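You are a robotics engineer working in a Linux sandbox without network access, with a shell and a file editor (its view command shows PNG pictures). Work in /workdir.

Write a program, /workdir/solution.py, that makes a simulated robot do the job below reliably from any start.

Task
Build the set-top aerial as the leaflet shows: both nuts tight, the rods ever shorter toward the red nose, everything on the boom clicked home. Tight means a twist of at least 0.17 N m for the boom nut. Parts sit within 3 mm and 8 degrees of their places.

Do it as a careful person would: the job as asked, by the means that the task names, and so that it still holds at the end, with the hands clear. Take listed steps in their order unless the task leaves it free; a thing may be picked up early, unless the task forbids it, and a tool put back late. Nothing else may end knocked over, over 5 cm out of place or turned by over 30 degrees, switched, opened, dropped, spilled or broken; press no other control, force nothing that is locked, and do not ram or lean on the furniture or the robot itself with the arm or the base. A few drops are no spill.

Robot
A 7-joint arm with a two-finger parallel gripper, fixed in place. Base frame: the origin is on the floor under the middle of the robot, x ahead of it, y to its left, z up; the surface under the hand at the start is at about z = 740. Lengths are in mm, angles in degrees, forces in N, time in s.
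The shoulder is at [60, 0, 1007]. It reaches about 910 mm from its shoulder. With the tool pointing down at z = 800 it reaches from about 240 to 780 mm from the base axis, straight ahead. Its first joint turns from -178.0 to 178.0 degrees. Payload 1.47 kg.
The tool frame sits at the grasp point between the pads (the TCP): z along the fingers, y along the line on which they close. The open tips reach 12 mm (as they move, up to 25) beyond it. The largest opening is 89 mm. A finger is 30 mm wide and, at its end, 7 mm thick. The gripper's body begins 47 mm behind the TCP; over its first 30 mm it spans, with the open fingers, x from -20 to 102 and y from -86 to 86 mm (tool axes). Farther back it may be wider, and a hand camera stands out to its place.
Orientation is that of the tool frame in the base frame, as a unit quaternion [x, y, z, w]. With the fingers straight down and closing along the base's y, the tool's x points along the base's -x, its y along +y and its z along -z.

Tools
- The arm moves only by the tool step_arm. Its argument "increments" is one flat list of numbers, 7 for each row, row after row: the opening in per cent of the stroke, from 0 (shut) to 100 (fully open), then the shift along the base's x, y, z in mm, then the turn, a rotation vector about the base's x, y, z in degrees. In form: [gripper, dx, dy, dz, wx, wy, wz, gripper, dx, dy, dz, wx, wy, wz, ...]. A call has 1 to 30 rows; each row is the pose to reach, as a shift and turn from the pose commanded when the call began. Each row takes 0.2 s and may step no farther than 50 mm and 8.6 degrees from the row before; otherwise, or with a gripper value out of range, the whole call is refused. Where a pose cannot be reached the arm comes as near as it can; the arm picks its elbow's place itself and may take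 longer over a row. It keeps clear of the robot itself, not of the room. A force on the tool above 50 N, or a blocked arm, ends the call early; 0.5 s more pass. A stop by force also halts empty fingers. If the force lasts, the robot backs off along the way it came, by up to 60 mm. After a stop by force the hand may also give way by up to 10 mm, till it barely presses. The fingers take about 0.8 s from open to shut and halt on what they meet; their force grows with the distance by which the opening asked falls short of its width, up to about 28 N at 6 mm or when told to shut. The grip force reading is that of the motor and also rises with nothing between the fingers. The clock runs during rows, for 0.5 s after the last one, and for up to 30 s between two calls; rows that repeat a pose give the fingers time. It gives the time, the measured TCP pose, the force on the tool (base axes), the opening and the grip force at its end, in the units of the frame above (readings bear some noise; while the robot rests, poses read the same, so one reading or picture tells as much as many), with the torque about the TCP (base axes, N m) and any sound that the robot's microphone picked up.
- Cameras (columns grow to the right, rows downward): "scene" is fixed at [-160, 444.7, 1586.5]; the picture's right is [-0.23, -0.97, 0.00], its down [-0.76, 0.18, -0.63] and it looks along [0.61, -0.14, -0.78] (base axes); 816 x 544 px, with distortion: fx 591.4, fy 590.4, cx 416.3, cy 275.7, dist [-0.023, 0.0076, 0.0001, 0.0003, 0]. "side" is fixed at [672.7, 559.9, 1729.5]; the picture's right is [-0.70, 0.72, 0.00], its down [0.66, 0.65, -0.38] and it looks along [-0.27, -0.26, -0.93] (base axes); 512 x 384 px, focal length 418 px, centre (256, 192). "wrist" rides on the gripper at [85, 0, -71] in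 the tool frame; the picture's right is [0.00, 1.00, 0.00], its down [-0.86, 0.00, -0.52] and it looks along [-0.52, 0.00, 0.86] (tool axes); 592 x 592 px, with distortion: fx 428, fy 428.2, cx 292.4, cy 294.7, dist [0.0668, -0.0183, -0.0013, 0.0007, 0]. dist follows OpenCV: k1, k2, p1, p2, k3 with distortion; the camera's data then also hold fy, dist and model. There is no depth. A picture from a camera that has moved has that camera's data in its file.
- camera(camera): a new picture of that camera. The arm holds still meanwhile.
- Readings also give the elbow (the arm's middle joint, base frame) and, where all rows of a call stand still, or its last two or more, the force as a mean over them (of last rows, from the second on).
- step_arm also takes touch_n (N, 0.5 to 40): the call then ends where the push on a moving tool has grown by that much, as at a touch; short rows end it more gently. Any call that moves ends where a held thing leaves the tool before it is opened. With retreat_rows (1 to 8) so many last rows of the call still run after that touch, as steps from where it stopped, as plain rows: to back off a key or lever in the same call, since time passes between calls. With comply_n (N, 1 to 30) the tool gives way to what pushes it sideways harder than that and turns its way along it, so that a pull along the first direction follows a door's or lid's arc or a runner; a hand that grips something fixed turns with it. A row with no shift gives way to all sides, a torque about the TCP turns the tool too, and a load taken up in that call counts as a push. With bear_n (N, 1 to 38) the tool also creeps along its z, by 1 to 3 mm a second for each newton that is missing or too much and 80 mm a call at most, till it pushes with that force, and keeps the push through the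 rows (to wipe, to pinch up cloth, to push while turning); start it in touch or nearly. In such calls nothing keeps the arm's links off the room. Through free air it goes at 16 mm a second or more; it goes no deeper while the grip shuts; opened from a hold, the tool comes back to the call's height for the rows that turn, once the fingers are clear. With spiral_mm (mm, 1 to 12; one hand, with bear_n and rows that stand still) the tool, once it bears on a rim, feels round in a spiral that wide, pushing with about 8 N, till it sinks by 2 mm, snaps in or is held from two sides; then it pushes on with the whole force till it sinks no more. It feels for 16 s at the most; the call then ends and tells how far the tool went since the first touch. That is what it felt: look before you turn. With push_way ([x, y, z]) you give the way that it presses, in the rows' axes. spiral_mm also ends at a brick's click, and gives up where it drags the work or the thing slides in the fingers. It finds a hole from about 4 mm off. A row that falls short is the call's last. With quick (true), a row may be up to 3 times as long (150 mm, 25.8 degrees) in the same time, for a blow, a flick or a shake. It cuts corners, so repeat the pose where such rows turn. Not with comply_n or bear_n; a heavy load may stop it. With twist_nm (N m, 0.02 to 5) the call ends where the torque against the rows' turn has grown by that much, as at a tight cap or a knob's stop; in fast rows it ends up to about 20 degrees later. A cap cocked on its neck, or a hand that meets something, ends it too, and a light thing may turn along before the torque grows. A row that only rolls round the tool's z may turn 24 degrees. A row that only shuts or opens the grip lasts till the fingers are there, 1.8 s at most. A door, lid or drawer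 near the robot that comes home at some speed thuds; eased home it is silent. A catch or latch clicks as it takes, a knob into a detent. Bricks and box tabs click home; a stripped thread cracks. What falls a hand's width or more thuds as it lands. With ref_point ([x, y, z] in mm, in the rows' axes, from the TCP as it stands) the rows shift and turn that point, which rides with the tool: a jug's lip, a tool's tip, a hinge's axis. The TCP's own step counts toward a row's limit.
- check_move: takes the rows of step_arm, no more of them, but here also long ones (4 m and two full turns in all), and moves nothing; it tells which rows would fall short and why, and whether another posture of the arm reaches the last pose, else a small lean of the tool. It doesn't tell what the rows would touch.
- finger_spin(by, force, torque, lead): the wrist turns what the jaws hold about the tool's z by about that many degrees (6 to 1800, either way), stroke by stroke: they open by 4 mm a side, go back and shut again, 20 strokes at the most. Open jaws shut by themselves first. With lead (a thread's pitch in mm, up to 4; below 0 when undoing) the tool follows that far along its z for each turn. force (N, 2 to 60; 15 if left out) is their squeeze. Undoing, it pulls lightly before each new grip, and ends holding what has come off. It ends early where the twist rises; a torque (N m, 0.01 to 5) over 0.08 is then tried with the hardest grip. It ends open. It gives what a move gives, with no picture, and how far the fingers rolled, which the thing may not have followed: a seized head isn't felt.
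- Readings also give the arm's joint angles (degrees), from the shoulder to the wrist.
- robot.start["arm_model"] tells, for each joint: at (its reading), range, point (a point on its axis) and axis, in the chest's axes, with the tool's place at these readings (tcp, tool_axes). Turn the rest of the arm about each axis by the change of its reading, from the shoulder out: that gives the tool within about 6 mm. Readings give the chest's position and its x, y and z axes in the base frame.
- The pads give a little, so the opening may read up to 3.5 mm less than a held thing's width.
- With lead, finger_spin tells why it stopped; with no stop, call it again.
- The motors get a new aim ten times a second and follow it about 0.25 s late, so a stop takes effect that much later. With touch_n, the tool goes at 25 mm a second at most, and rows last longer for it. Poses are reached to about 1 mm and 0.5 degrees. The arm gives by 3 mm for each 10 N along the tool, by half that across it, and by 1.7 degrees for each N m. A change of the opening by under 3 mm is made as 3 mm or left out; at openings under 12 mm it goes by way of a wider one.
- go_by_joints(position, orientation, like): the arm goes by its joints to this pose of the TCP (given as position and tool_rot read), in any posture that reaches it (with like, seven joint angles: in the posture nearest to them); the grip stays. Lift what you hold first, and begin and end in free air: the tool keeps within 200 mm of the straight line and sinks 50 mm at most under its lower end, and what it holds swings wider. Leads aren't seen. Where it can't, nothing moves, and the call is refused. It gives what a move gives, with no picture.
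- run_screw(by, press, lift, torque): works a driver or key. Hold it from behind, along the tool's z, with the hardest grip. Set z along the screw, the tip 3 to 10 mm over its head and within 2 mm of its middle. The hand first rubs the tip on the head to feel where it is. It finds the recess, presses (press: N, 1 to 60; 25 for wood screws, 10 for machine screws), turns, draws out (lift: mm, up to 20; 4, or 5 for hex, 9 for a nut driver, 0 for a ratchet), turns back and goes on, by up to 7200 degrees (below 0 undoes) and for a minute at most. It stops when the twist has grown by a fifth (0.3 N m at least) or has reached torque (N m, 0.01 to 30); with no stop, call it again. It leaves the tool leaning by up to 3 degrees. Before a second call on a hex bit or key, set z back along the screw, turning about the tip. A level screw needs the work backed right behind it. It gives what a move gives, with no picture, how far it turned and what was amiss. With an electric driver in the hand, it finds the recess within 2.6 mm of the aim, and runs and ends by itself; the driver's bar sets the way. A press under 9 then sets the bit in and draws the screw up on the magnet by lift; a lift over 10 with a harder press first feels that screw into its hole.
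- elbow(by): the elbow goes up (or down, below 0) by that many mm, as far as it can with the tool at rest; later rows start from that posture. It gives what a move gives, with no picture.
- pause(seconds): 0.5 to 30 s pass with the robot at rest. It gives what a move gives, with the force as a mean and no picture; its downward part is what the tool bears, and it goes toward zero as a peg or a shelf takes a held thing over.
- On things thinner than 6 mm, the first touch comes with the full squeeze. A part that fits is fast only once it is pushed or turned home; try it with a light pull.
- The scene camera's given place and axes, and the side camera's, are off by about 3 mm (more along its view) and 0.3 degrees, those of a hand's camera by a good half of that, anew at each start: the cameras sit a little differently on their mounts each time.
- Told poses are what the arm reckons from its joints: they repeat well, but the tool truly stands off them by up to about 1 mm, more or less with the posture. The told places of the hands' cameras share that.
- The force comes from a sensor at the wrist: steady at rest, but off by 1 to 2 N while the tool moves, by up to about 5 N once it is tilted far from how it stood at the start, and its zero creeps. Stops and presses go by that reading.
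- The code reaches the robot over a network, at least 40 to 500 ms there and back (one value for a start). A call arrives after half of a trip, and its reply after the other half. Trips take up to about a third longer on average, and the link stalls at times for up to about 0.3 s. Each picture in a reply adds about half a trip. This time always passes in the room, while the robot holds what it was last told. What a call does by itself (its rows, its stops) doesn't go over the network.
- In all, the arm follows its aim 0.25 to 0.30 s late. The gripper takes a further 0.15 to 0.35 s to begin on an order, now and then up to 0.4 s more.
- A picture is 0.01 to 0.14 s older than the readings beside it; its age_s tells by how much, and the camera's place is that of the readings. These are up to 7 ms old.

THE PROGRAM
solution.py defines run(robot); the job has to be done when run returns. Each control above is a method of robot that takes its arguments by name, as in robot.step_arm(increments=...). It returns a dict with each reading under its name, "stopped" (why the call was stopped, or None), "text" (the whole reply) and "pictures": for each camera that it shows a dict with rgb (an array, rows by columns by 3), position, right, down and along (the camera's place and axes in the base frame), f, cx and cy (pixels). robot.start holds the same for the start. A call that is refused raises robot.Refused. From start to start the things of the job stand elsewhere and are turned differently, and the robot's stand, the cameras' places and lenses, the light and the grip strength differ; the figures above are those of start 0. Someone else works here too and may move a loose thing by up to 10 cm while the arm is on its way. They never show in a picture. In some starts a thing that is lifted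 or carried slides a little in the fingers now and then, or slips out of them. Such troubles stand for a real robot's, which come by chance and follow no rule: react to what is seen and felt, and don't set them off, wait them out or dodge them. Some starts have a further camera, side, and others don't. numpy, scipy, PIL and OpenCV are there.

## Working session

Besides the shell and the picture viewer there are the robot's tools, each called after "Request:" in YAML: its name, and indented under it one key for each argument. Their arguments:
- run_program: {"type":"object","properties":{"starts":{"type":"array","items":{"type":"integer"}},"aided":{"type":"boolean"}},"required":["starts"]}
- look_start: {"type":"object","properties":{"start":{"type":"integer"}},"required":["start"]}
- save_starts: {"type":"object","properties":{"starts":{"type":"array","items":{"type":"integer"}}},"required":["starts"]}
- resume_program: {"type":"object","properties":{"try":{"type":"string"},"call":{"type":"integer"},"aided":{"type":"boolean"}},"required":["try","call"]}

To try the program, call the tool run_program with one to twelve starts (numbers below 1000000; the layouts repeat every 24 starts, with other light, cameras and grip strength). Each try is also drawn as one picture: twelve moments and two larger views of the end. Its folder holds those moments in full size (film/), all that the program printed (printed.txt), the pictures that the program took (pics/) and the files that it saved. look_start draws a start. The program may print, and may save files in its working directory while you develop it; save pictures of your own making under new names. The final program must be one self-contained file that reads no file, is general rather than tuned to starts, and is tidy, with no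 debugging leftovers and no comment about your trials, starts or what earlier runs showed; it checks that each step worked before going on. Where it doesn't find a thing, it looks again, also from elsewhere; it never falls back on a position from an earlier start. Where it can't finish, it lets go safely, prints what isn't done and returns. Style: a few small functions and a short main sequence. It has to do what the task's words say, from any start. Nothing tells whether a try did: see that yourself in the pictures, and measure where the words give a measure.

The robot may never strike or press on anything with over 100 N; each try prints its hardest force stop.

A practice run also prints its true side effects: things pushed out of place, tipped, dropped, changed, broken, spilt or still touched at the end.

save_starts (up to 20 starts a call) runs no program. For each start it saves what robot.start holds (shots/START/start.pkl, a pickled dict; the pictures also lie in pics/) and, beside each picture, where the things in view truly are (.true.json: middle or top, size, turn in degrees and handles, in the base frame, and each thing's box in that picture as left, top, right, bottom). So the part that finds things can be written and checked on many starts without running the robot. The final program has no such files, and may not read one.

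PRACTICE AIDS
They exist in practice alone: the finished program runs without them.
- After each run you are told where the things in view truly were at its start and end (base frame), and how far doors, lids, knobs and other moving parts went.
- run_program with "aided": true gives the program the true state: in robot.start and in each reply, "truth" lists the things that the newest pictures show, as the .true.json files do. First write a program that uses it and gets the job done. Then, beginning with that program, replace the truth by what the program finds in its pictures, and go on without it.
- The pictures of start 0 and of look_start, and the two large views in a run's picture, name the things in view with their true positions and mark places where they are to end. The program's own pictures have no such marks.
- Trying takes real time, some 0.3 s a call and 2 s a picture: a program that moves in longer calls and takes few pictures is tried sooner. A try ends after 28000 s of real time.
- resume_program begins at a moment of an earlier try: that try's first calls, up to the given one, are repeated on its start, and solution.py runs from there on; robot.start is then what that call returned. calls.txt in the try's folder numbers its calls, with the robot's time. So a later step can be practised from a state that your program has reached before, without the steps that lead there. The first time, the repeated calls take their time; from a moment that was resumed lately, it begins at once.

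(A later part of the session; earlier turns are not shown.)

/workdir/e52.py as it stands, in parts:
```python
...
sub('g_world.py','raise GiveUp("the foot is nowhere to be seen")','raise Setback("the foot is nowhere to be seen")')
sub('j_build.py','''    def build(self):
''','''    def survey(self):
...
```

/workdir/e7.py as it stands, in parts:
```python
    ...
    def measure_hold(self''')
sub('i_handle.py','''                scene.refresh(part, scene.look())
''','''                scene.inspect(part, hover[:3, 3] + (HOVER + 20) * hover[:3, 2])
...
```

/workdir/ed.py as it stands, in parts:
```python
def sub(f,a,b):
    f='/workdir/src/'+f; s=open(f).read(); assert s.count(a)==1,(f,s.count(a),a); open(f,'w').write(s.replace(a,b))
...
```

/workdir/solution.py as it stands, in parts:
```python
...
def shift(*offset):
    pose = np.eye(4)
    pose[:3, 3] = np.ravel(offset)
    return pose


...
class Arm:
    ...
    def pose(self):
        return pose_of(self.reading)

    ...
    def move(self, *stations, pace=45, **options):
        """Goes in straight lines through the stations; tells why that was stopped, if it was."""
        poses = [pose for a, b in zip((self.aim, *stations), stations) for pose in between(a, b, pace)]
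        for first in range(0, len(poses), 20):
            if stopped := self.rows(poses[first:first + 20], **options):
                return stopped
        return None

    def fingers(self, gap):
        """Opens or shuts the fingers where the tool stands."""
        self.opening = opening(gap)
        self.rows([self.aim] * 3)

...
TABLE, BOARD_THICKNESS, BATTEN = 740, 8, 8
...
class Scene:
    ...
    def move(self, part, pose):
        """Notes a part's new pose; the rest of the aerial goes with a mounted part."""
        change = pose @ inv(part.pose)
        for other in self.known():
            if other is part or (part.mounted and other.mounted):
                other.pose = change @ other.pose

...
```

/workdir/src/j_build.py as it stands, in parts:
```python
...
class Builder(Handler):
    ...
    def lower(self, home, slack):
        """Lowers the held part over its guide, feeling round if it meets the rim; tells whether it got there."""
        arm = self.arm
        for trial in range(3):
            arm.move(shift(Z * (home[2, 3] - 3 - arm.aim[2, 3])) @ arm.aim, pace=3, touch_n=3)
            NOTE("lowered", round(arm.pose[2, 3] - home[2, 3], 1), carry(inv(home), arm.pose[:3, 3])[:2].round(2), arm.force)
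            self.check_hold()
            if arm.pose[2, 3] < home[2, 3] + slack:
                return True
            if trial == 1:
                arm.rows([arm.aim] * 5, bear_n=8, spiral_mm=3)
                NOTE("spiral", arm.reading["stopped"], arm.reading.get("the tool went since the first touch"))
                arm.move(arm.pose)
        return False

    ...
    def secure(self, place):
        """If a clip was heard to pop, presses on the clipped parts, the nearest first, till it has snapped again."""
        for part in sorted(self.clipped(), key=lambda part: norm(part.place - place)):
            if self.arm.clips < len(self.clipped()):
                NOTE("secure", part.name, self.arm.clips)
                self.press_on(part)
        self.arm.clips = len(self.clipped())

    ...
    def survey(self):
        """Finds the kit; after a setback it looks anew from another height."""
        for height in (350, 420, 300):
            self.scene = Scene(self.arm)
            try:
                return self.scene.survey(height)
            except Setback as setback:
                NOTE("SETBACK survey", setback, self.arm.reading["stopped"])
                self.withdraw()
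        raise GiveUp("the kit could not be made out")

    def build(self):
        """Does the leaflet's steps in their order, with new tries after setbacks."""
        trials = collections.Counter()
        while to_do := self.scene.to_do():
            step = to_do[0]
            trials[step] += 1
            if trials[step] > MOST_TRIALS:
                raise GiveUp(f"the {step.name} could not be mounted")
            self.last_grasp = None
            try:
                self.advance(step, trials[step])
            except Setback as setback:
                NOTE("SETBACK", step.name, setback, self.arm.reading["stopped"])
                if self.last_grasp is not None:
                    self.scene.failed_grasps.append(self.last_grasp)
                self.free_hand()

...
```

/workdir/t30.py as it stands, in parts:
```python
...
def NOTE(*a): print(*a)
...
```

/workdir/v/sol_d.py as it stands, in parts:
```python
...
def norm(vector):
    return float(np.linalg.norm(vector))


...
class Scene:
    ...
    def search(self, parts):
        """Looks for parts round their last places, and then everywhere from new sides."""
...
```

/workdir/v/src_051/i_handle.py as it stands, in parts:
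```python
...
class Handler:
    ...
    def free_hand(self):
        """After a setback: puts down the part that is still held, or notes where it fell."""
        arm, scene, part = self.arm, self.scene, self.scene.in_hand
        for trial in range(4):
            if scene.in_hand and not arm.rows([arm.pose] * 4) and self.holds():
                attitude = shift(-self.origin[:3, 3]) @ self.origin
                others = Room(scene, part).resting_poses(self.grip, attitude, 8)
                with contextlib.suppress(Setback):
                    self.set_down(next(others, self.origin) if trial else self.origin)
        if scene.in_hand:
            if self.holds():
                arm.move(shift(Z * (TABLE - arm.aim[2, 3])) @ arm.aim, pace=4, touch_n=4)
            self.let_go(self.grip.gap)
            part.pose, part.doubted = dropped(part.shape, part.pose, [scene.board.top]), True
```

```bash
cd /workdir && cat > t32.py <<'EOF'
import re,glob,sys,numpy as np
for f in sorted(glob.glob('runs/'+sys.argv[1]+'*/log.txt')):
    out=[];sp=''
    for l in open(f):
        if '] spiral' in l: sp+='*'
        m=re.search(r'\] home (.*?) \[\s*(\S+)\s+(\S+)',l)
        if m: out.append(f"{m[1].replace('rod ','')[:3]}{sp}({float(m[2]):.1f},{float(m[3]):.1f})"); sp=''
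    print(f[14:17],' '.join(out))
EOF
python3 t32.py 053; grep -h "] spiral" runs/05[023]*/log.txt runs/049*/log.txt | sed -E 's/.*spiral (stopped in row [0-9]+: )?//; s/; the commanded.*one//' | awk -F'[' '{split($2,a,","); d=sqrt(a[1]*a[1]+a[2]*a[2]); k=substr($1,1,40) " " (d<2?"<2":d<3.5?"<3.5":d<5?"<5":">=5"); c[k]++} END{for(k in c) print k, c[k]}' | sort
```

```text
181 pil(0.4,-0.1) pil(0.4,0.2) boo(-0.0,-0.0) nut*(2.0,0.8) nut(0.1,2.0) box(-0.4,0.1) lid(0.3,-1.0) ref(0.9,-0.3) 260(-0.1,0.2) 240(0.1,-0.1) 220*(0.3,0.1) 200(0.0,-0.2) 180(0.2,0.2) 160(0.0,0.3) 140(-0.1,0.2) 120(-0.4,0.2)
182 pil(-0.1,-0.2) pil(-0.3,0.3) boo(0.3,0.4) nut(-0.9,-0.6) nut(-1.4,-0.9) box*(-1.4,-1.0) lid(-0.7,-0.5) ref(0.0,-0.2) 260(-0.3,1.1) 240(-0.9,0.5) 220*(-0.9,0.5) 200(-0.6,1.0) 180(0.4,1.0) 160(0.0,0.9) 140(0.1,0.9) 120(0.1,0.6)
183 pil*(-1.0,-0.1) pil*(-0.2,0.4) boo*(-0.8,-0.1) nut*(1.7,0.4) nut*(-0.1,-1.9) box(-1.3,-0.5) lid(0.1,-0.1) ref*(1.7,-0.9) 260*(-0.9,0.7) 240*(-1.2,0.7) 220*(-0.8,0.7) 200*(-0.7,0.6) 180*(-0.8,0.3) 160(-0.9,0.8) 140*(-1.6,0.0) 120*(-0.4,0.3)
184 pil(0.5,0.1) pil(0.2,-0.0) boo(0.2,-0.8) nut*(-0.3,0.1) nut*(-1.5,-1.0) box(-1.2,-0.0) lid(-0.1,0.5) ref(0.1,-0.1) 260(-0.3,1.1) 240(-0.8,0.6) 220(-0.6,0.5) 200*(-0.4,0.6) 180(0.7,0.6) 160*(-0.6,0.7) 140*(-1.9,0.5) 120(-0.3,0.5)
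185 pil*(-1.9,-0.7) pil*(-2.2,0.3) boo*(0.6,0.1) nut*(2.2,-1.0) nut*(-0.6,-2.1) box(-1.0,-0.9) lid*(-1.7,-0.2) ref*(-2.3,0.2) 260*(-2.0,0.5) 240*(-2.1,0.9) 220*(-2.0,0.4) 200*(-2.2,0.0) 180*(-1.3,0.6) 160*(-1.4,0.6) 140*(-1.7,0.5) 120*(-1.2,0.3)
186 pil*(-1.5,-0.5) pil*(-2.0,-1.0) boo(-0.3,-0.6) nut(2.5,1.1) nut*(1.7,1.5) box(-1.1,-0.2) lid(-0.4,0.1) ref*(-1.1,-0.8) 260(-0.6,-0.1) 240*(-0.9,-0.1) 220*(-0.9,-0.2) 200(-0.2,-0.6) 180*(-0.6,-0.1) 160(-0.8,-0.9) 140(-0.9,-0.4) 120*(-0.8,-0.1)
187 pil*(-0.5,-1.1) pil*(-2.7,0.6) boo*(1.2,0.4) nut(-0.1,0.0) nut*(1.1,-1.5) box(-0.5,-0.4) lid*(0.3,-0.1) ref(-0.3,-0.2) 260*(-1.1,0.4) 240*(-1.0,0.3) 220(-0.9,-0.1) 200*(-0.7,0.3) 180(-0.7,0.4) 160(-0.8,0.2) 140(-0.5,0.4) 120*(-0.3,0.1)
188 pil(-0.4,-0.7) pil*(-0.3,-0.4) boo(0.5,0.2) nut(-0.6,-0.4) nut(-0.9,0.2) box(-0.6,-0.2) lid(-0.1,0.1) ref(0.4,-0.6) 260(-0.0,-0.4) 240(0.1,0.1) 220(-0.0,-0.5) 200(-0.6,0.2) 180(-0.1,0.4) 160(0.1,-0.1) 140(-0.1,-0.2) 120(-0.3,-0.1)
189 pil*(-0.8,-0.2) pil(0.1,0.3) boo(0.3,-0.3) nut*(-0.2,-1.7) nut*(-1.7,-2.3) box(-0.8,-0.5) lid*(-0.3,0.0) ref*(-1.3,-0.7) 260*(0.4,1.5) 240*(-1.0,0.3) 220*(-0.6,-0.1) 200(-0.2,0.5) 180(-0.7,0.2) 160*(-0.8,-0.0) 140(-0.5,0.1) 120(-0.3,-0.0)
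190 pil(0.2,-0.4) pil(0.1,0.2) boo(0.6,0.1) nut(0.6,1.4) nut(0.4,0.9) box(-0.9,-0.4) lid(0.5,0.1) ref(-1.5,-0.3) 260(0.2,0.2) 240(0.3,-0.8) 220(0.1,0.2) 200(-0.5,-0.2) 180(-0.1,-0.0) 140(-0.3,-0.0) 120(0.7,-0.8)
191 pil*(-1.2,0.1) pil*(-0.7,0.1) boo(-0.1,-0.6) nut(0.4,-0.2) nut*(0.7,0.2) box(-1.0,0.2) lid*(-0.5,-0.1) ref(0.1,-0.7) 260*(1.3,-0.0) 240(1.4,-0.1) 220(-0.4,-0.7) 200*(0.4,0.2) 180(-0.1,-0.3) 160(0.2,-0.1) 140(-0.3,0.0) 120(-0.1,-0.0)
192 pil*(-0.8,0.2) pil*(-0.1,1.4) boo*(0.9,-0.2) nut*(3.4,-12.2) nut(-0.9,-0.5) nut*(-1.9,-0.6) box*(-0.0,2.3) lid*(-0.6,0.3) ref(-0.5,0.7) 260*(-1.1,1.3) 240*(-1.0,1.4) 220*(-1.5,1.2) 200*(-1.3,1.3) 180(-0.2,1.3) 160*(-1.8,1.0) 140*(-1.1,1.9) 120(-0.5,1.2)
None  <2 12
None  <3.5 2
it sank and bears again, or is held from <2 172
it sank and bears again, or is held from <3.5 25
it sank and bears again, or is held from >=5 1
```

```bash
cd /workdir && cat > t33.py <<'EOF'
import re,glob,sys,numpy as np,collections
rows=[]
for f in sorted(sum([glob.glob('runs/'+r+'*/log.txt') for r in sys.argv[1:]],[])):
    out=[];sp=0;low=None
    for l in open(f):
        if '] spiral' in l: sp=1
        m=re.search(r'\] lowered (\S+) \[\s*(\S+)\s+([-\d.]+)',l)
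        if m: low=(float(m[2]),float(m[3]))
        m=re.search(r'\] home (.*?) \[\s*(\S+)\s+(\S+)',l)
        if m: out.append((m[1].split()[0],sp,low,(float(m[2]),float(m[3])))); sp=0
    rows.append(out)
by=collections.defaultdict(list)
for out in rows:
    rod=np.mean([o[3] for o in out if o[0]=='rod'],0)
    for o in out: by[o[0]].append((o[1],*o[2],*o[3],*rod))
np.set_printoptions(precision=2,suppress=True)
for k,v in by.items():
    v=np.array(v); v=v[np.abs(v[:,1:3]).max(1)<6]; s=v[v[:,0]>0]
    print(k,len(v),'spiral share',round(v[:,0].mean(),2),'low after spiral',s[:,1:3].mean(0),s[:,1:3].std(0),'home',v[:,3:5].mean(0),v[:,3:5].std(0),'corr',[round(np.corrcoef(v[:,1+i],v[:,5+i])[0,1],2) for i in (0,1)])
for gain in (0,0.3,0.5,0.7):
  for b0 in (0,-0.5):
    e=[]
    for out in rows:
        b=np.array([b0,0.])
        for o in out:
            if o[0] in('nut','boom'): continue
            e.append(np.array(o[3])-b); b=b+gain*(np.array(o[3])-b)
    e=np.linalg.norm(e,axis=1); print(gain,b0,e.mean().round(2),(e>1.2).mean().round(2))
EOF
python3 t33.py 049 050 052 053
```

```text
pillar 80 spiral share 0.55 low after spiral [-0.98  0.13] [0.62 0.71] home [-0.52  0.06] [0.71 0.59] corr [np.float64(0.41), np.float64(0.55)]
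boom 40 spiral share 0.28 low after spiral [0.57 0.12] [0.87 0.78] home [0.3  0.08] [0.55 0.57] corr [np.float64(-0.02), np.float64(-0.05)]
nut 80 spiral share 0.45 low after spiral [-0.15 -0.9 ] [1.17 0.66] home [-0.1  -0.36] [1.36 1.21] corr [np.float64(-0.31), np.float64(-0.41)]
box 40 spiral share 0.2 low after spiral [-0.42 -0.31] [0.89 1.04] home [-0.73 -0.19] [0.67 0.57] corr [np.float64(0.05), np.float64(0.09)]
lid 40 spiral share 0.2 low after spiral [-0.4   0.18] [0.63 0.24] home [-0.06  0.01] [0.45 0.46] corr [np.float64(0.65), np.float64(0.57)]
reflector 40 spiral share 0.3 low after spiral [-0.69 -0.19] [1.32 0.85] home [-0.22 -0.07] [0.99 0.52] corr [np.float64(0.37), np.float64(0.33)]
rod 319 spiral share 0.28 low after spiral [-0.7   0.46] [0.7  0.59] home [-0.32  0.41] [0.62 0.53] corr [np.float64(0.69), np.float64(0.74)]
0 0 0.85 0.22
0 -0.5 0.82 0.19
0.3 0 0.64 0.12
0.3 -0.5 0.63 0.11
0.5 0 0.66 0.13
0.5 -0.5 0.65 0.12
0.7 0 0.7 0.15
0.7 -0.5 0.69 0.14
```

```bash
cd /workdir && cat > e53.py <<'EOF'
from ed import *
sub('j_build.py','''            if arm.pose[2, 3] < home[2, 3] + slack:
                return True
''','''            if arm.pose[2, 3] < home[2, 3] + slack:
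                return norm((arm.pose - home)[:2, 3]) < 5
''')
EOF
python3 e53.py && python3 build.py && cp solution.py v/sol_e.py && cp -r src v/src_054 && grep -n -E "truth|open\(|import |NOTE|start[0-9]" solution.py; grep -h "^  <" runs/05[023]*/log.txt runs/049*/log.txt | sed -E 's/^  <[0-9]+ [a-z_]+> //; s/ ?\[.*//' | sort | uniq -c | sort -rn | head; grep -h "\] spin" runs/053*/log.txt | sed -E 's/.*spin [0-9.]+ //; s/ \[.*//' | sort | uniq -c
```

```text
long match_edges 40
2109 lines; 0 over 120
6:import collections
7:import contextlib
8:import functools
9:import itertools
11:import cv2
12:import numpy as np
13:from scipy.spatial import cKDTree
14:from scipy.spatial.distance import cdist
15:from scipy.spatial.transform import Rotation
    445 snap
      5 pop
      1 thud
     48 None
      1 the grip shut on nothing
     24 the twist at the wrist rose to the torque asked for
```

Request:
run_program:
  starts: [193,194,195,196,197,198,199,200,201,202,203,204]

```text
start 193: the program ran to its end; ended at 1261 s after 575 calls; force stops 0; side effects: none; picture: runs/054_start193/film.png
truly, at the start (base frame, mm): aerial boom middle [402.0, 329.0, 763.0], turned -45.0 degrees; boom pillar middle [225.0, 518.0, 768.0], turned -100.0 degrees; boom pillar middle [401.0, 439.0, 768.0], turned -20.0 degrees; boom nut middle [511.0, 295.0, 754.0], turned -10.0 degrees; boom nut middle [732.0, 368.0, 754.0], turned 52.0 degrees; aerial rod middle [682.0, 244.0, 760.0], turned -45.0 degrees; aerial rod middle [341.0, 585.0, 760.0], turned -45.0 degrees; aerial rod middle [736.0, 191.0, 760.0], turned -45.0 degrees; aerial rod middle [288.0, 639.0, 760.0], turned -45.0 degrees; aerial rod middle [655.0, 271.0, 760.0], turned -45.0 degrees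; aerial rod middle [185.0, 593.0, 757.0], turned -43.0 degrees; aerial rod middle [314.0, 612.0, 760.0], turned -45.0 degrees; aerial rod middle [709.0, 217.0, 760.0], turned -45.0 degrees; twin-rod reflector middle [541.0, 534.0, 779.0], turned 45.0 degrees; terminal box middle [438.0, 226.0, 758.0], turned -108.0 degrees; terminal box lid middle [468.0, 352.0, 755.0], turned -45.0 degrees
truly, at the end (base frame, mm): aerial boom middle [506.0, 433.0, 809.0], turned -45.0 degrees; boom pillar middle [427.0, 513.0, 782.0], turned -129.0 degrees; boom pillar middle [585.0, 356.0, 782.0], turned -36.0 degrees; boom nut middle [427.0, 513.0, 822.0], turned -40.0 degrees; boom nut middle [584.0, 357.0, 822.0], turned -34.0 degrees; aerial rod middle [447.0, 492.0, 818.0], turned -45.0 degrees; aerial rod middle [470.0, 469.0, 818.0], turned -45.0 degrees; aerial rod middle [493.0, 446.0, 818.0], turned -45.0 degrees; aerial rod middle [515.0, 424.0, 818.0], turned -45.0 degrees; aerial rod middle [538.0, 401.0, 818.0], turned -45.0 degrees; aerial rod middle [561.0, 379.0, 818.0], turned 135.0 degrees; aerial rod middle [606.0, 334.0, 818.0], turned -45.0 degrees; aerial rod middle [629.0, 311.0, 818.0], turned -45.0 degrees; twin-rod reflector middle [381.0, 558.0, 837.0], turned -45.0 degrees; terminal box middle [403.0, 535.0, 822.0], turned -45.0 degrees; terminal box lid middle [403.0, 535.0, 839.0], turned -44.0 degrees
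The aerial is built.

start 194: the program ran to its end; ended at 1369 s after 533 calls; force stops 0; side effects: none; picture: runs/054_start194/film.png
truly, at the start (base frame, mm): aerial boom middle [402.0, 400.0, 763.0], turned -45.0 degrees; boom pillar middle [348.0, 516.0, 768.0], turned -71.0 degrees; boom pillar middle [431.0, 294.0, 760.0], turned 179.0 degrees; boom nut middle [483.0, 386.0, 754.0], turned -138.0 degrees; boom nut middle [582.0, 345.0, 754.0], turned -12.0 degrees; aerial rod middle [682.0, 315.0, 760.0], turned -45.0 degrees; aerial rod middle [341.0, 656.0, 760.0], turned -45.0 degrees; aerial rod middle [736.0, 261.0, 760.0], turned -45.0 degrees; aerial rod middle [288.0, 709.0, 760.0], turned -45.0 degrees; aerial rod middle [655.0, 342.0, 760.0], turned -45.0 degrees; aerial rod middle [261.0, 736.0, 760.0], turned -45.0 degrees; aerial rod middle [314.0, 682.0, 760.0], turned -45.0 degrees; aerial rod middle [709.0, 288.0, 760.0], turned -45.0 degrees; twin-rod reflector middle [542.0, 578.0, 779.0], turned -136.0 degrees; terminal box middle [428.0, 463.0, 764.0], turned -45.0 degrees; terminal box lid middle [452.0, 415.0, 755.0], turned -48.0 degrees
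truly, at the end (base frame, mm): aerial boom middle [506.0, 504.0, 809.0], turned -45.0 degrees; boom pillar middle [427.0, 585.0, 782.0], turned -71.0 degrees; boom pillar middle [583.0, 426.0, 782.0], turned -177.0 degrees; boom nut middle [583.0, 426.0, 822.0], turned -134.0 degrees; boom nut middle [427.0, 584.0, 822.0], turned 51.0 degrees; aerial rod middle [447.0, 564.0, 818.0], turned -45.0 degrees; aerial rod middle [470.0, 541.0, 818.0], turned -45.0 degrees; aerial rod middle [492.0, 518.0, 818.0], turned -46.0 degrees; aerial rod middle [515.0, 495.0, 818.0], turned -45.0 degrees; aerial rod middle [537.0, 472.0, 818.0], turned -46.0 degrees; aerial rod middle [560.0, 450.0, 818.0], turned -45.0 degrees; aerial rod middle [605.0, 404.0, 818.0], turned -45.0 degrees; aerial rod middle [627.0, 381.0, 818.0], turned -45.0 degrees; twin-rod reflector middle [381.0, 630.0, 837.0], turned 135.0 degrees; terminal box middle [404.0, 608.0, 822.0], turned -45.0 degrees; terminal box lid middle [404.0, 608.0, 839.0], turned -45.0 degrees
The aerial is built.

start 195: the program ran to its end; ended at 1522 s after 613 calls; force stops 0; side effects: none; picture: runs/054_start195/film.png
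truly, at the start (base frame, mm): aerial boom middle [367.0, 293.0, 763.0], turned -45.0 degrees; boom pillar middle [319.0, 504.0, 768.0], turned -118.0 degrees; boom pillar middle [331.0, 445.0, 768.0], turned -59.0 degrees; boom nut middle [424.0, 185.0, 754.0], turned -59.0 degrees; boom nut middle [516.0, 233.0, 754.0], turned -45.0 degrees; aerial rod middle [647.0, 209.0, 760.0], turned -45.0 degrees; aerial rod middle [306.0, 549.0, 760.0], turned -45.0 degrees; aerial rod middle [726.0, 123.0, 754.0], turned -33.0 degrees; aerial rod middle [252.0, 603.0, 760.0], turned -45.0 degrees; aerial rod middle [620.0, 235.0, 760.0], turned -45.0 degrees; aerial rod middle [160.0, 589.0, 757.0], turned 147.0 degrees; aerial rod middle [279.0, 576.0, 760.0], turned -45.0 degrees; aerial rod middle [674.0, 182.0, 760.0], turned -45.0 degrees; twin-rod reflector middle [514.0, 499.0, 779.0], turned 50.0 degrees; terminal box middle [377.0, 543.0, 760.0], turned 114.0 degrees; terminal box lid middle [612.0, 291.0, 755.0], turned -38.0 degrees
truly, at the end (base frame, mm): aerial boom middle [472.0, 399.0, 809.0], turned -45.0 degrees; boom pillar middle [550.0, 321.0, 782.0], turned -151.0 degrees; boom pillar middle [393.0, 478.0, 782.0], turned -70.0 degrees; boom nut middle [549.0, 321.0, 822.0], turned -94.0 degrees; boom nut middle [392.0, 478.0, 822.0], turned -75.0 degrees; aerial rod middle [414.0, 458.0, 818.0], turned -45.0 degrees; aerial rod middle [436.0, 435.0, 818.0], turned -45.0 degrees; aerial rod middle [459.0, 413.0, 818.0], turned 135.0 degrees; aerial rod middle [481.0, 390.0, 818.0], turned -45.0 degrees; aerial rod middle [504.0, 367.0, 818.0], turned -45.0 degrees; aerial rod middle [527.0, 345.0, 818.0], turned 135.0 degrees; aerial rod middle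 [572.0, 299.0, 818.0], turned -45.0 degrees; aerial rod middle [595.0, 277.0, 818.0], turned -45.0 degrees; twin-rod reflector middle [347.0, 524.0, 837.0], turned 135.0 degrees; terminal box middle [370.0, 502.0, 822.0], turned 135.0 degrees; terminal box lid middle [370.0, 502.0, 839.0], turned 134.0 degrees
The aerial is built.

start 196: the program ran to its end; ended at 1324 s after 633 calls; force stops 0; side effects: none; picture: runs/054_start196/film.png
truly, at the start (base frame, mm): aerial boom middle [402.0, 329.0, 763.0], turned -45.0 degrees; boom pillar middle [316.0, 490.0, 768.0], turned 180.0 degrees; boom pillar middle [408.0, 567.0, 768.0], turned 57.0 degrees; boom nut middle [699.0, 370.0, 754.0], turned -58.0 degrees; boom nut middle [561.0, 241.0, 754.0], turned 121.0 degrees; aerial rod middle [682.0, 244.0, 760.0], turned -45.0 degrees; aerial rod middle [341.0, 585.0, 760.0], turned -45.0 degrees; aerial rod middle [736.0, 191.0, 760.0], turned -45.0 degrees; aerial rod middle [288.0, 639.0, 760.0], turned -45.0 degrees; aerial rod middle [655.0, 271.0, 760.0], turned -45.0 degrees; aerial rod middle [261.0, 665.0, 760.0], turned -45.0 degrees; aerial rod middle [314.0, 612.0, 760.0], turned -45.0 degrees; aerial rod middle [709.0, 217.0, 760.0], turned -45.0 degrees; twin-rod reflector middle [541.0, 534.0, 779.0], turned 45.0 degrees; terminal box middle [329.0, 319.0, 754.0], turned -135.0 degrees; terminal box lid middle [468.0, 352.0, 755.0], turned -45.0 degrees
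truly, at the end (base frame, mm): aerial boom middle [507.0, 435.0, 809.0], turned -45.0 degrees; boom pillar middle [584.0, 358.0, 782.0], turned 145.0 degrees; boom pillar middle [427.0, 514.0, 782.0], turned 43.0 degrees; boom nut middle [584.0, 358.0, 822.0], turned -152.0 degrees; boom nut middle [426.0, 514.0, 822.0], turned 80.0 degrees; aerial rod middle [447.0, 493.0, 818.0], turned -44.0 degrees; aerial rod middle [470.0, 471.0, 818.0], turned -45.0 degrees; aerial rod middle [493.0, 448.0, 818.0], turned -44.0 degrees; aerial rod middle [516.0, 426.0, 818.0], turned -45.0 degrees; aerial rod middle [539.0, 403.0, 818.0], turned -45.0 degrees; aerial rod middle [561.0, 381.0, 818.0], turned -45.0 degrees; aerial rod middle [607.0, 336.0, 818.0], turned -44.0 degrees; aerial rod middle [630.0, 313.0, 818.0], turned -45.0 degrees; twin-rod reflector middle [380.0, 559.0, 837.0], turned -45.0 degrees; terminal box middle [403.0, 537.0, 822.0], turned 135.0 degrees; terminal box lid middle [403.0, 537.0, 839.0], turned -45.0 degrees
The aerial is built.

start 197: the program ran to its end; ended at 1459 s after 675 calls; force stops 0; side effects: none; picture: runs/054_start197/film.png
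truly, at the start (base frame, mm): aerial boom middle [402.0, 329.0, 763.0], turned -45.0 degrees; boom pillar middle [367.0, 543.0, 768.0], turned -131.0 degrees; boom pillar middle [428.0, 225.0, 760.0], turned 155.0 degrees; boom nut middle [509.0, 311.0, 754.0], turned -45.0 degrees; boom nut middle [551.0, 269.0, 754.0], turned -45.0 degrees; aerial rod middle [682.0, 244.0, 760.0], turned -45.0 degrees; aerial rod middle [311.0, 555.0, 757.0], turned -44.0 degrees; aerial rod middle [736.0, 191.0, 760.0], turned -45.0 degrees; aerial rod middle [288.0, 639.0, 760.0], turned -45.0 degrees; aerial rod middle [655.0, 271.0, 760.0], turned -45.0 degrees; aerial rod middle [220.0, 678.0, 753.0], turned 135.0 degrees; aerial rod middle [314.0, 612.0, 760.0], turned -45.0 degrees; aerial rod middle [709.0, 217.0, 760.0], turned -45.0 degrees; twin-rod reflector middle [541.0, 534.0, 779.0], turned 45.0 degrees; terminal box middle [411.0, 381.0, 760.0], turned -135.0 degrees; terminal box lid middle [468.0, 352.0, 755.0], turned -45.0 degrees
truly, at the end (base frame, mm): aerial boom middle [508.0, 435.0, 809.0], turned -45.0 degrees; boom pillar middle [584.0, 358.0, 782.0], turned -150.0 degrees; boom pillar middle [428.0, 515.0, 782.0], turned 180.0 degrees; boom nut middle [584.0, 357.0, 822.0], turned -78.0 degrees; boom nut middle [427.0, 514.0, 822.0], turned -58.0 degrees; aerial rod middle [449.0, 494.0, 818.0], turned -45.0 degrees; aerial rod middle [472.0, 471.0, 818.0], turned -45.0 degrees; aerial rod middle [494.0, 449.0, 818.0], turned -45.0 degrees; aerial rod middle [517.0, 426.0, 818.0], turned -45.0 degrees; aerial rod middle [539.0, 404.0, 818.0], turned -45.0 degrees; aerial rod middle [562.0, 381.0, 818.0], turned 135.0 degrees; aerial rod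 middle [607.0, 336.0, 818.0], turned -45.0 degrees; aerial rod middle [630.0, 313.0, 818.0], turned -45.0 degrees; twin-rod reflector middle [383.0, 561.0, 837.0], turned -45.0 degrees; terminal box middle [405.0, 538.0, 822.0], turned 135.0 degrees; terminal box lid middle [405.0, 538.0, 839.0], turned -46.0 degrees
The aerial is built.

start 198: the program ran to its end; ended at 1093 s after 499 calls; force stops 0; side effects: none; picture: runs/054_start198/film.png
truly, at the start (base frame, mm): aerial boom middle [296.0, 294.0, 763.0], turned -45.0 degrees; boom pillar middle [136.0, 441.0, 768.0], turned -108.0 degrees; boom pillar middle [253.0, 423.0, 768.0], turned -117.0 degrees; boom nut middle [494.0, 223.0, 754.0], turned 115.0 degrees; boom nut middle [477.0, 168.0, 754.0], turned -70.0 degrees; aerial rod middle [576.0, 209.0, 760.0], turned -45.0 degrees; aerial rod middle [235.0, 550.0, 760.0], turned -45.0 degrees; aerial rod middle [630.0, 155.0, 760.0], turned -45.0 degrees; aerial rod middle [181.0, 603.0, 760.0], turned -45.0 degrees; aerial rod middle [298.0, 234.0, 757.0], turned -135.0 degrees; aerial rod middle [155.0, 630.0, 760.0], turned -45.0 degrees; aerial rod middle [208.0, 576.0, 760.0], turned -45.0 degrees; aerial rod middle [603.0, 182.0, 760.0], turned -45.0 degrees; twin-rod reflector middle [435.0, 499.0, 779.0], turned 45.0 degrees; terminal box middle [322.0, 357.0, 764.0], turned -45.0 degrees; terminal box lid middle [373.0, 306.0, 755.0], turned -54.0 degrees
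truly, at the end (base frame, mm): aerial boom middle [402.0, 399.0, 809.0], turned -45.0 degrees; boom pillar middle [478.0, 322.0, 782.0], turned 174.0 degrees; boom pillar middle [321.0, 479.0, 782.0], turned -120.0 degrees; boom nut middle [321.0, 479.0, 822.0], turned 141.0 degrees; boom nut middle [478.0, 322.0, 822.0], turned -68.0 degrees; aerial rod middle [343.0, 458.0, 818.0], turned -45.0 degrees; aerial rod middle [366.0, 435.0, 818.0], turned 135.0 degrees; aerial rod middle [388.0, 413.0, 818.0], turned -45.0 degrees; aerial rod middle [411.0, 390.0, 818.0], turned -45.0 degrees; aerial rod middle [433.0, 367.0, 818.0], turned -45.0 degrees; aerial rod middle [456.0, 345.0, 818.0], turned -45.0 degrees; aerial rod middle [501.0, 299.0, 818.0], turned -46.0 degrees; aerial rod middle [524.0, 277.0, 818.0], turned -45.0 degrees; twin-rod reflector middle [277.0, 525.0, 837.0], turned -45.0 degrees; terminal box middle [299.0, 502.0, 822.0], turned -45.0 degrees; terminal box lid middle [299.0, 502.0, 839.0], turned -46.0 degrees
The aerial is built.

start 199: the program ran to its end; ended at 1389 s after 583 calls; force stops 0; side effects: none; picture: runs/054_start199/film.png
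truly, at the start (base frame, mm): aerial boom middle [296.0, 364.0, 763.0], turned -45.0 degrees; boom pillar middle [247.0, 549.0, 768.0], turned -106.0 degrees; boom pillar middle [312.0, 621.0, 768.0], turned 165.0 degrees; boom nut middle [560.0, 410.0, 754.0], turned 98.0 degrees; boom nut middle [448.0, 276.0, 754.0], turned 145.0 degrees; aerial rod middle [576.0, 280.0, 760.0], turned -45.0 degrees; aerial rod middle [175.0, 561.0, 757.0], turned 131.0 degrees; aerial rod middle [630.0, 226.0, 760.0], turned -45.0 degrees; aerial rod middle [181.0, 674.0, 760.0], turned -45.0 degrees; aerial rod middle [549.0, 306.0, 760.0], turned -45.0 degrees; aerial rod middle [155.0, 701.0, 760.0], turned -45.0 degrees; aerial rod middle [208.0, 647.0, 760.0], turned -45.0 degrees; aerial rod middle [603.0, 253.0, 760.0], turned -45.0 degrees; twin-rod reflector middle [452.0, 547.0, 779.0], turned 50.0 degrees; terminal box middle [213.0, 382.0, 758.0], turned 167.0 degrees; terminal box lid middle [418.0, 342.0, 755.0], turned -10.0 degrees
truly, at the end (base frame, mm): aerial boom middle [401.0, 469.0, 809.0], turned -45.0 degrees; boom pillar middle [321.0, 550.0, 782.0], turned -120.0 degrees; boom pillar middle [478.0, 393.0, 782.0], turned 135.0 degrees; boom nut middle [478.0, 392.0, 822.0], turned -173.0 degrees; boom nut middle [321.0, 550.0, 822.0], turned 123.0 degrees; aerial rod middle [343.0, 528.0, 818.0], turned -45.0 degrees; aerial rod middle [365.0, 506.0, 818.0], turned -45.0 degrees; aerial rod middle [388.0, 483.0, 818.0], turned -45.0 degrees; aerial rod middle [410.0, 460.0, 818.0], turned -45.0 degrees; aerial rod middle [433.0, 437.0, 818.0], turned 135.0 degrees; aerial rod middle [455.0, 415.0, 818.0], turned -45.0 degrees; aerial rod middle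 [500.0, 369.0, 818.0], turned -46.0 degrees; aerial rod middle [523.0, 347.0, 818.0], turned -45.0 degrees; twin-rod reflector middle [276.0, 595.0, 837.0], turned -45.0 degrees; terminal box middle [299.0, 572.0, 822.0], turned 135.0 degrees; terminal box lid middle [299.0, 572.0, 839.0], turned -45.0 degrees
The aerial is built.

start 200: the program ran to its end; ended at 1449 s after 598 calls; force stops 0; side effects: none; picture: runs/054_start200/film.png
truly, at the start (base frame, mm): aerial boom middle [261.0, 400.0, 763.0], turned -45.0 degrees; boom pillar middle [44.0, 716.0, 760.0], turned 93.0 degrees; boom pillar middle [225.0, 629.0, 768.0], turned 85.0 degrees; boom nut middle [397.0, 335.0, 754.0], turned 127.0 degrees; boom nut middle [495.0, 400.0, 754.0], turned -37.0 degrees; aerial rod middle [541.0, 315.0, 760.0], turned -45.0 degrees; aerial rod middle [200.0, 656.0, 760.0], turned -45.0 degrees; aerial rod middle [595.0, 261.0, 760.0], turned -45.0 degrees; aerial rod middle [146.0, 709.0, 760.0], turned -45.0 degrees; aerial rod middle [514.0, 342.0, 760.0], turned -45.0 degrees; aerial rod middle [130.0, 797.0, 753.0], turned 139.0 degrees; aerial rod middle [173.0, 682.0, 760.0], turned -45.0 degrees; aerial rod middle [568.0, 288.0, 760.0], turned -45.0 degrees; twin-rod reflector middle [399.0, 605.0, 779.0], turned 45.0 degrees; terminal box middle [236.0, 519.0, 760.0], turned 77.0 degrees; terminal box lid middle [293.0, 429.0, 755.0], turned -161.0 degrees
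truly, at the end (base frame, mm): aerial boom middle [366.0, 506.0, 809.0], turned -45.0 degrees; boom pillar middle [443.0, 428.0, 782.0], turned 42.0 degrees; boom pillar middle [286.0, 586.0, 782.0], turned 72.0 degrees; boom nut middle [286.0, 585.0, 822.0], turned 100.0 degrees; boom nut middle [443.0, 428.0, 822.0], turned -113.0 degrees; aerial rod middle [308.0, 565.0, 818.0], turned -45.0 degrees; aerial rod middle [330.0, 542.0, 818.0], turned 135.0 degrees; aerial rod middle [353.0, 520.0, 818.0], turned -45.0 degrees; aerial rod middle [375.0, 497.0, 818.0], turned -45.0 degrees; aerial rod middle [398.0, 474.0, 818.0], turned 134.0 degrees; aerial rod middle [421.0, 452.0, 818.0], turned 135.0 degrees; aerial rod middle [466.0, 406.0, 818.0], turned -45.0 degrees; aerial rod middle [488.0, 384.0, 818.0], turned -45.0 degrees; twin-rod reflector middle [241.0, 631.0, 837.0], turned -45.0 degrees; terminal box middle [264.0, 609.0, 822.0], turned 135.0 degrees; terminal box lid middle [264.0, 609.0, 839.0], turned 134.0 degrees
The aerial is built.

start 201: the program ran to its end; ended at 1234 s after 536 calls; force stops 0; side effects: none; picture: runs/054_start201/film.png
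truly, at the start (base frame, mm): aerial boom middle [261.0, 400.0, 763.0], turned -45.0 degrees; boom pillar middle [121.0, 490.0, 768.0], turned 22.0 degrees; boom pillar middle [310.0, 276.0, 760.0], turned 162.0 degrees; boom nut middle [575.0, 455.0, 754.0], turned -13.0 degrees; boom nut middle [496.0, 386.0, 754.0], turned 103.0 degrees; aerial rod middle [541.0, 315.0, 760.0], turned -45.0 degrees; aerial rod middle [200.0, 656.0, 760.0], turned -45.0 degrees; aerial rod middle [595.0, 261.0, 760.0], turned -45.0 degrees; aerial rod middle [146.0, 709.0, 760.0], turned -45.0 degrees; aerial rod middle [514.0, 342.0, 760.0], turned -45.0 degrees; aerial rod middle [119.0, 736.0, 760.0], turned -45.0 degrees; aerial rod middle [173.0, 682.0, 760.0], turned -45.0 degrees; aerial rod middle [568.0, 288.0, 760.0], turned -45.0 degrees; twin-rod reflector middle [399.0, 605.0, 779.0], turned 45.0 degrees; terminal box middle [188.0, 569.0, 760.0], turned -64.0 degrees; terminal box lid middle [327.0, 423.0, 755.0], turned -45.0 degrees
truly, at the end (base frame, mm): aerial boom middle [365.0, 503.0, 809.0], turned -45.0 degrees; boom pillar middle [441.0, 426.0, 782.0], turned -15.0 degrees; boom pillar middle [286.0, 584.0, 782.0], turned -175.0 degrees; boom nut middle [442.0, 426.0, 822.0], turned -37.0 degrees; boom nut middle [286.0, 584.0, 822.0], turned -6.0 degrees; aerial rod middle [306.0, 562.0, 818.0], turned -45.0 degrees; aerial rod middle [329.0, 539.0, 818.0], turned 135.0 degrees; aerial rod middle [351.0, 517.0, 818.0], turned -46.0 degrees; aerial rod middle [374.0, 494.0, 818.0], turned -45.0 degrees; aerial rod middle [396.0, 471.0, 818.0], turned 134.0 degrees; aerial rod middle [419.0, 448.0, 818.0], turned -45.0 degrees; aerial rod middle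 [464.0, 403.0, 818.0], turned -45.0 degrees; aerial rod middle [486.0, 380.0, 818.0], turned -46.0 degrees; twin-rod reflector middle [240.0, 629.0, 837.0], turned -45.0 degrees; terminal box middle [263.0, 606.0, 822.0], turned 134.0 degrees; terminal box lid middle [263.0, 606.0, 839.0], turned -44.0 degrees
The aerial is built.

start 202: the program ran to its end; ended at 1625 s after 704 calls; force stops 0; side effects: none; picture: runs/054_start202/film.png
truly, at the start (base frame, mm): aerial boom middle [332.0, 329.0, 763.0], turned -45.0 degrees; boom pillar middle [280.0, 522.0, 768.0], turned 81.0 degrees; boom pillar middle [254.0, 470.0, 768.0], turned 180.0 degrees; boom nut middle [551.0, 303.0, 754.0], turned -62.0 degrees; boom nut middle [617.0, 359.0, 754.0], turned -143.0 degrees; aerial rod middle [612.0, 244.0, 760.0], turned -45.0 degrees; aerial rod middle [271.0, 585.0, 760.0], turned -45.0 degrees; aerial rod middle [665.0, 190.0, 760.0], turned -45.0 degrees; aerial rod middle [217.0, 639.0, 760.0], turned -45.0 degrees; aerial rod middle [585.0, 271.0, 760.0], turned -45.0 degrees; aerial rod middle [214.0, 691.0, 757.0], turned -44.0 degrees; aerial rod middle [217.0, 585.0, 757.0], turned -43.0 degrees; aerial rod middle [638.0, 217.0, 760.0], turned -45.0 degrees; twin-rod reflector middle [470.0, 534.0, 779.0], turned 45.0 degrees; terminal box middle [329.0, 259.0, 755.0], turned -135.0 degrees; terminal box lid middle [428.0, 295.0, 755.0], turned 88.0 degrees
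truly, at the end (base frame, mm): aerial boom middle [437.0, 435.0, 809.0], turned -45.0 degrees; boom pillar middle [356.0, 514.0, 782.0], turned 61.0 degrees; boom pillar middle [514.0, 357.0, 782.0], turned 136.0 degrees; boom nut middle [357.0, 514.0, 822.0], turned -157.0 degrees; boom nut middle [514.0, 357.0, 822.0], turned -159.0 degrees; aerial rod middle [378.0, 493.0, 818.0], turned -44.0 degrees; aerial rod middle [401.0, 471.0, 818.0], turned 135.0 degrees; aerial rod middle [423.0, 448.0, 818.0], turned -45.0 degrees; aerial rod middle [446.0, 426.0, 818.0], turned -45.0 degrees; aerial rod middle [469.0, 403.0, 818.0], turned -45.0 degrees; aerial rod middle [491.0, 381.0, 818.0], turned 135.0 degrees; aerial rod middle [537.0, 336.0, 818.0], turned 135.0 degrees; aerial rod middle [560.0, 313.0, 818.0], turned -45.0 degrees; twin-rod reflector middle [311.0, 559.0, 837.0], turned -44.0 degrees; terminal box middle [334.0, 537.0, 822.0], turned 135.0 degrees; terminal box lid middle [334.0, 537.0, 839.0], turned 136.0 degrees
The aerial is built.

start 203: the program ran to its end; ended at 1454 s after 578 calls; force stops 0; side effects: none; picture: runs/054_start203/film.png
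truly, at the start (base frame, mm): aerial boom middle [332.0, 258.0, 763.0], turned -45.0 degrees; boom pillar middle [271.0, 378.0, 768.0], turned -154.0 degrees; boom pillar middle [276.0, 257.0, 768.0], turned -143.0 degrees; boom nut middle [477.0, 176.0, 754.0], turned -67.0 degrees; boom nut middle [628.0, 315.0, 754.0], turned 62.0 degrees; aerial rod middle [612.0, 173.0, 760.0], turned -45.0 degrees; aerial rod middle [271.0, 514.0, 760.0], turned -45.0 degrees; aerial rod middle [665.0, 120.0, 760.0], turned -45.0 degrees; aerial rod middle [217.0, 568.0, 760.0], turned -45.0 degrees; aerial rod middle [585.0, 200.0, 760.0], turned -45.0 degrees; aerial rod middle [132.0, 538.0, 757.0], turned -49.0 degrees; aerial rod middle [244.0, 541.0, 760.0], turned -45.0 degrees; aerial rod middle [638.0, 147.0, 760.0], turned -45.0 degrees; twin-rod reflector middle [470.0, 463.0, 779.0], turned 45.0 degrees; terminal box middle [325.0, 501.0, 760.0], turned -165.0 degrees; terminal box lid middle [361.0, 296.0, 755.0], turned 168.0 degrees
truly, at the end (base frame, mm): aerial boom middle [436.0, 364.0, 809.0], turned -45.0 degrees; boom pillar middle [514.0, 286.0, 782.0], turned 180.0 degrees; boom pillar middle [357.0, 443.0, 782.0], turned -139.0 degrees; boom nut middle [514.0, 286.0, 822.0], turned -87.0 degrees; boom nut middle [356.0, 443.0, 822.0], turned 37.0 degrees; aerial rod middle [377.0, 422.0, 818.0], turned -45.0 degrees; aerial rod middle [400.0, 400.0, 818.0], turned 135.0 degrees; aerial rod middle [423.0, 377.0, 818.0], turned -45.0 degrees; aerial rod middle [445.0, 355.0, 818.0], turned -44.0 degrees; aerial rod middle [468.0, 332.0, 818.0], turned 135.0 degrees; aerial rod middle [491.0, 309.0, 818.0], turned 135.0 degrees; aerial rod middle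 [536.0, 264.0, 818.0], turned -45.0 degrees; aerial rod middle [559.0, 242.0, 818.0], turned -45.0 degrees; twin-rod reflector middle [311.0, 489.0, 837.0], turned -44.0 degrees; terminal box middle [334.0, 466.0, 822.0], turned 135.0 degrees; terminal box lid middle [334.0, 466.0, 839.0], turned 135.0 degrees
The aerial is built.

start 204: the program ran to its end; ended at 1387 s after 660 calls; force stops 0; side effects: none; picture: runs/054_start204/film.png
truly, at the start (base frame, mm): aerial boom middle [296.0, 364.0, 763.0], turned -45.0 degrees; boom pillar middle [201.0, 523.0, 768.0], turned -97.0 degrees; boom pillar middle [247.0, 479.0, 768.0], turned 123.0 degrees; boom nut middle [586.0, 467.0, 754.0], turned -71.0 degrees; boom nut middle [540.0, 357.0, 754.0], turned 135.0 degrees; aerial rod middle [576.0, 279.0, 760.0], turned -45.0 degrees; aerial rod middle [235.0, 620.0, 760.0], turned -45.0 degrees; aerial rod middle [656.0, 199.0, 753.0], turned -30.0 degrees; aerial rod middle [182.0, 414.0, 757.0], turned -135.0 degrees; aerial rod middle [549.0, 306.0, 760.0], turned -45.0 degrees; aerial rod middle [174.0, 748.0, 757.0], turned 136.0 degrees; aerial rod middle [209.0, 647.0, 760.0], turned -45.0 degrees; aerial rod middle [603.0, 252.0, 760.0], turned -45.0 degrees; twin-rod reflector middle [435.0, 569.0, 779.0], turned 45.0 degrees; terminal box middle [322.0, 428.0, 764.0], turned -45.0 degrees; terminal box lid middle [362.0, 387.0, 755.0], turned -45.0 degrees
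truly, at the end (base frame, mm): aerial boom middle [402.0, 470.0, 809.0], turned -45.0 degrees; boom pillar middle [321.0, 549.0, 782.0], turned -116.0 degrees; boom pillar middle [478.0, 393.0, 782.0], turned 103.0 degrees; boom nut middle [321.0, 550.0, 822.0], turned -111.0 degrees; boom nut middle [478.0, 393.0, 822.0], turned 89.0 degrees; aerial rod middle [343.0, 529.0, 818.0], turned -45.0 degrees; aerial rod middle [366.0, 506.0, 818.0], turned -45.0 degrees; aerial rod middle [389.0, 483.0, 817.0], turned -45.0 degrees; aerial rod middle [411.0, 461.0, 818.0], turned 135.0 degrees; aerial rod middle [434.0, 438.0, 818.0], turned -45.0 degrees; aerial rod middle [457.0, 416.0, 818.0], turned -45.0 degrees; aerial rod middle [502.0, 370.0, 818.0], turned -45.0 degrees; aerial rod middle [525.0, 348.0, 818.0], turned -45.0 degrees; twin-rod reflector middle [277.0, 595.0, 837.0], turned -46.0 degrees; terminal box middle [300.0, 572.0, 822.0], turned -45.0 degrees; terminal box lid middle [300.0, 572.0, 839.0], turned -45.0 degrees
The aerial is built.
```

```bash
cd /workdir && cat > e55.py <<'EOF'
from ed import *
sub('j_build.py','''                NOTE("SETBACK", step.name, setback, self.arm.reading["stopped"])
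''','''                NOTE("SETBACK", step.name, setback, self.arm.reading["stopped"])
                print(f"The {step.name} needs another try: {setback}.")
''')
sub('j_build.py','''                NOTE("SETBACK survey", setback, self.arm.reading["stopped"])
''','''                NOTE("SETBACK survey", setback, self.arm.reading["stopped"])
                print(f"The kit needs another look: {setback}.")
''')
sub('j_build.py','''                NOTE("secure", part.name, self.arm.clips)
''','''                NOTE("secure", part.name, self.arm.clips)
                print(f"A clip may be loose: pressing the {part.name} on again.")
''')
sub('i_handle.py','''                arm.move(shift(Z * (TABLE - arm.aim[2, 3])) @ arm.aim, pace=4, touch_n=4)
''','''                arm.move(shift(Z * (TABLE - arm.aim[2, 3])) @ arm.aim, pace=4, touch_n=4)
            else:
                print(f"The {part.name} has dropped out of the fingers.")
''')
EOF
python3 e55.py && python3 build.py && cp solution.py v/sol_f.py && cp -r src v/src_055 && diff v/sol_e.py solution.py; tail -52 solution.py
```

```text
long match_edges 40
2114 lines; 0 over 120
1839a1840,1841
>             else:
>                 print(f"The {part.name} has dropped out of the fingers.")
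1960a1963
>                 print(f"A clip may be loose: pressing the {part.name} on again.")
2071a2075
>                 print(f"The kit needs another look: {setback}.")
2086a2091
>                 print(f"The {step.name} needs another try: {setback}.")
                self.finish(step, part)
                return
        part = parts[trial % len(parts)]
        if not (self.rearrange(part, seats) or self.clear_round(part) or self.shove(part)):
            part.doubted = True

    def survey(self):
        """Finds the kit; after a setback it looks anew from another height."""
        for height in (350, 420, 300):
            self.scene = Scene(self.arm)
            try:
                return self.scene.survey(height)
            except Setback as setback:
                print(f"The kit needs another look: {setback}.")
                self.withdraw()
        raise GiveUp("the kit could not be made out")

    def build(self):
        """Does the leaflet's steps in their order, with new tries after setbacks."""
        trials = collections.Counter()
        while to_do := self.scene.to_do():
            step = to_do[0]
            trials[step] += 1
            if trials[step] > MOST_TRIALS:
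                raise GiveUp(f"the {step.name} could not be mounted")
            self.last_grasp = None
            try:
                self.advance(step, trials[step])
            except Setback as setback:
                print(f"The {step.name} needs another try: {setback}.")
                if self.last_grasp is not None:
                    self.scene.failed_grasps.append(self.last_grasp)
                self.free_hand()

    def withdraw(self):
        """Empties the hand and lifts it clear of everything."""
        arm, scene = self.arm, self.scene
        with contextlib.suppress(Setback, GiveUp):
            self.free_hand()
        with contextlib.suppress(Setback):
            arm.move(arm.raised(arm.aim, scene.ceiling + 60 if scene.board else 0))


def run(robot):
    builder = Builder(robot)
    try:
        builder.survey()
        builder.build()
        print("The aerial is built.")
    except (Setback, GiveUp) as trouble:
        print(f"Stopped, since {trouble}. Not mounted: {', '.join(step.name for step in builder.scene.to_do())}.")
    builder.withdraw()
```

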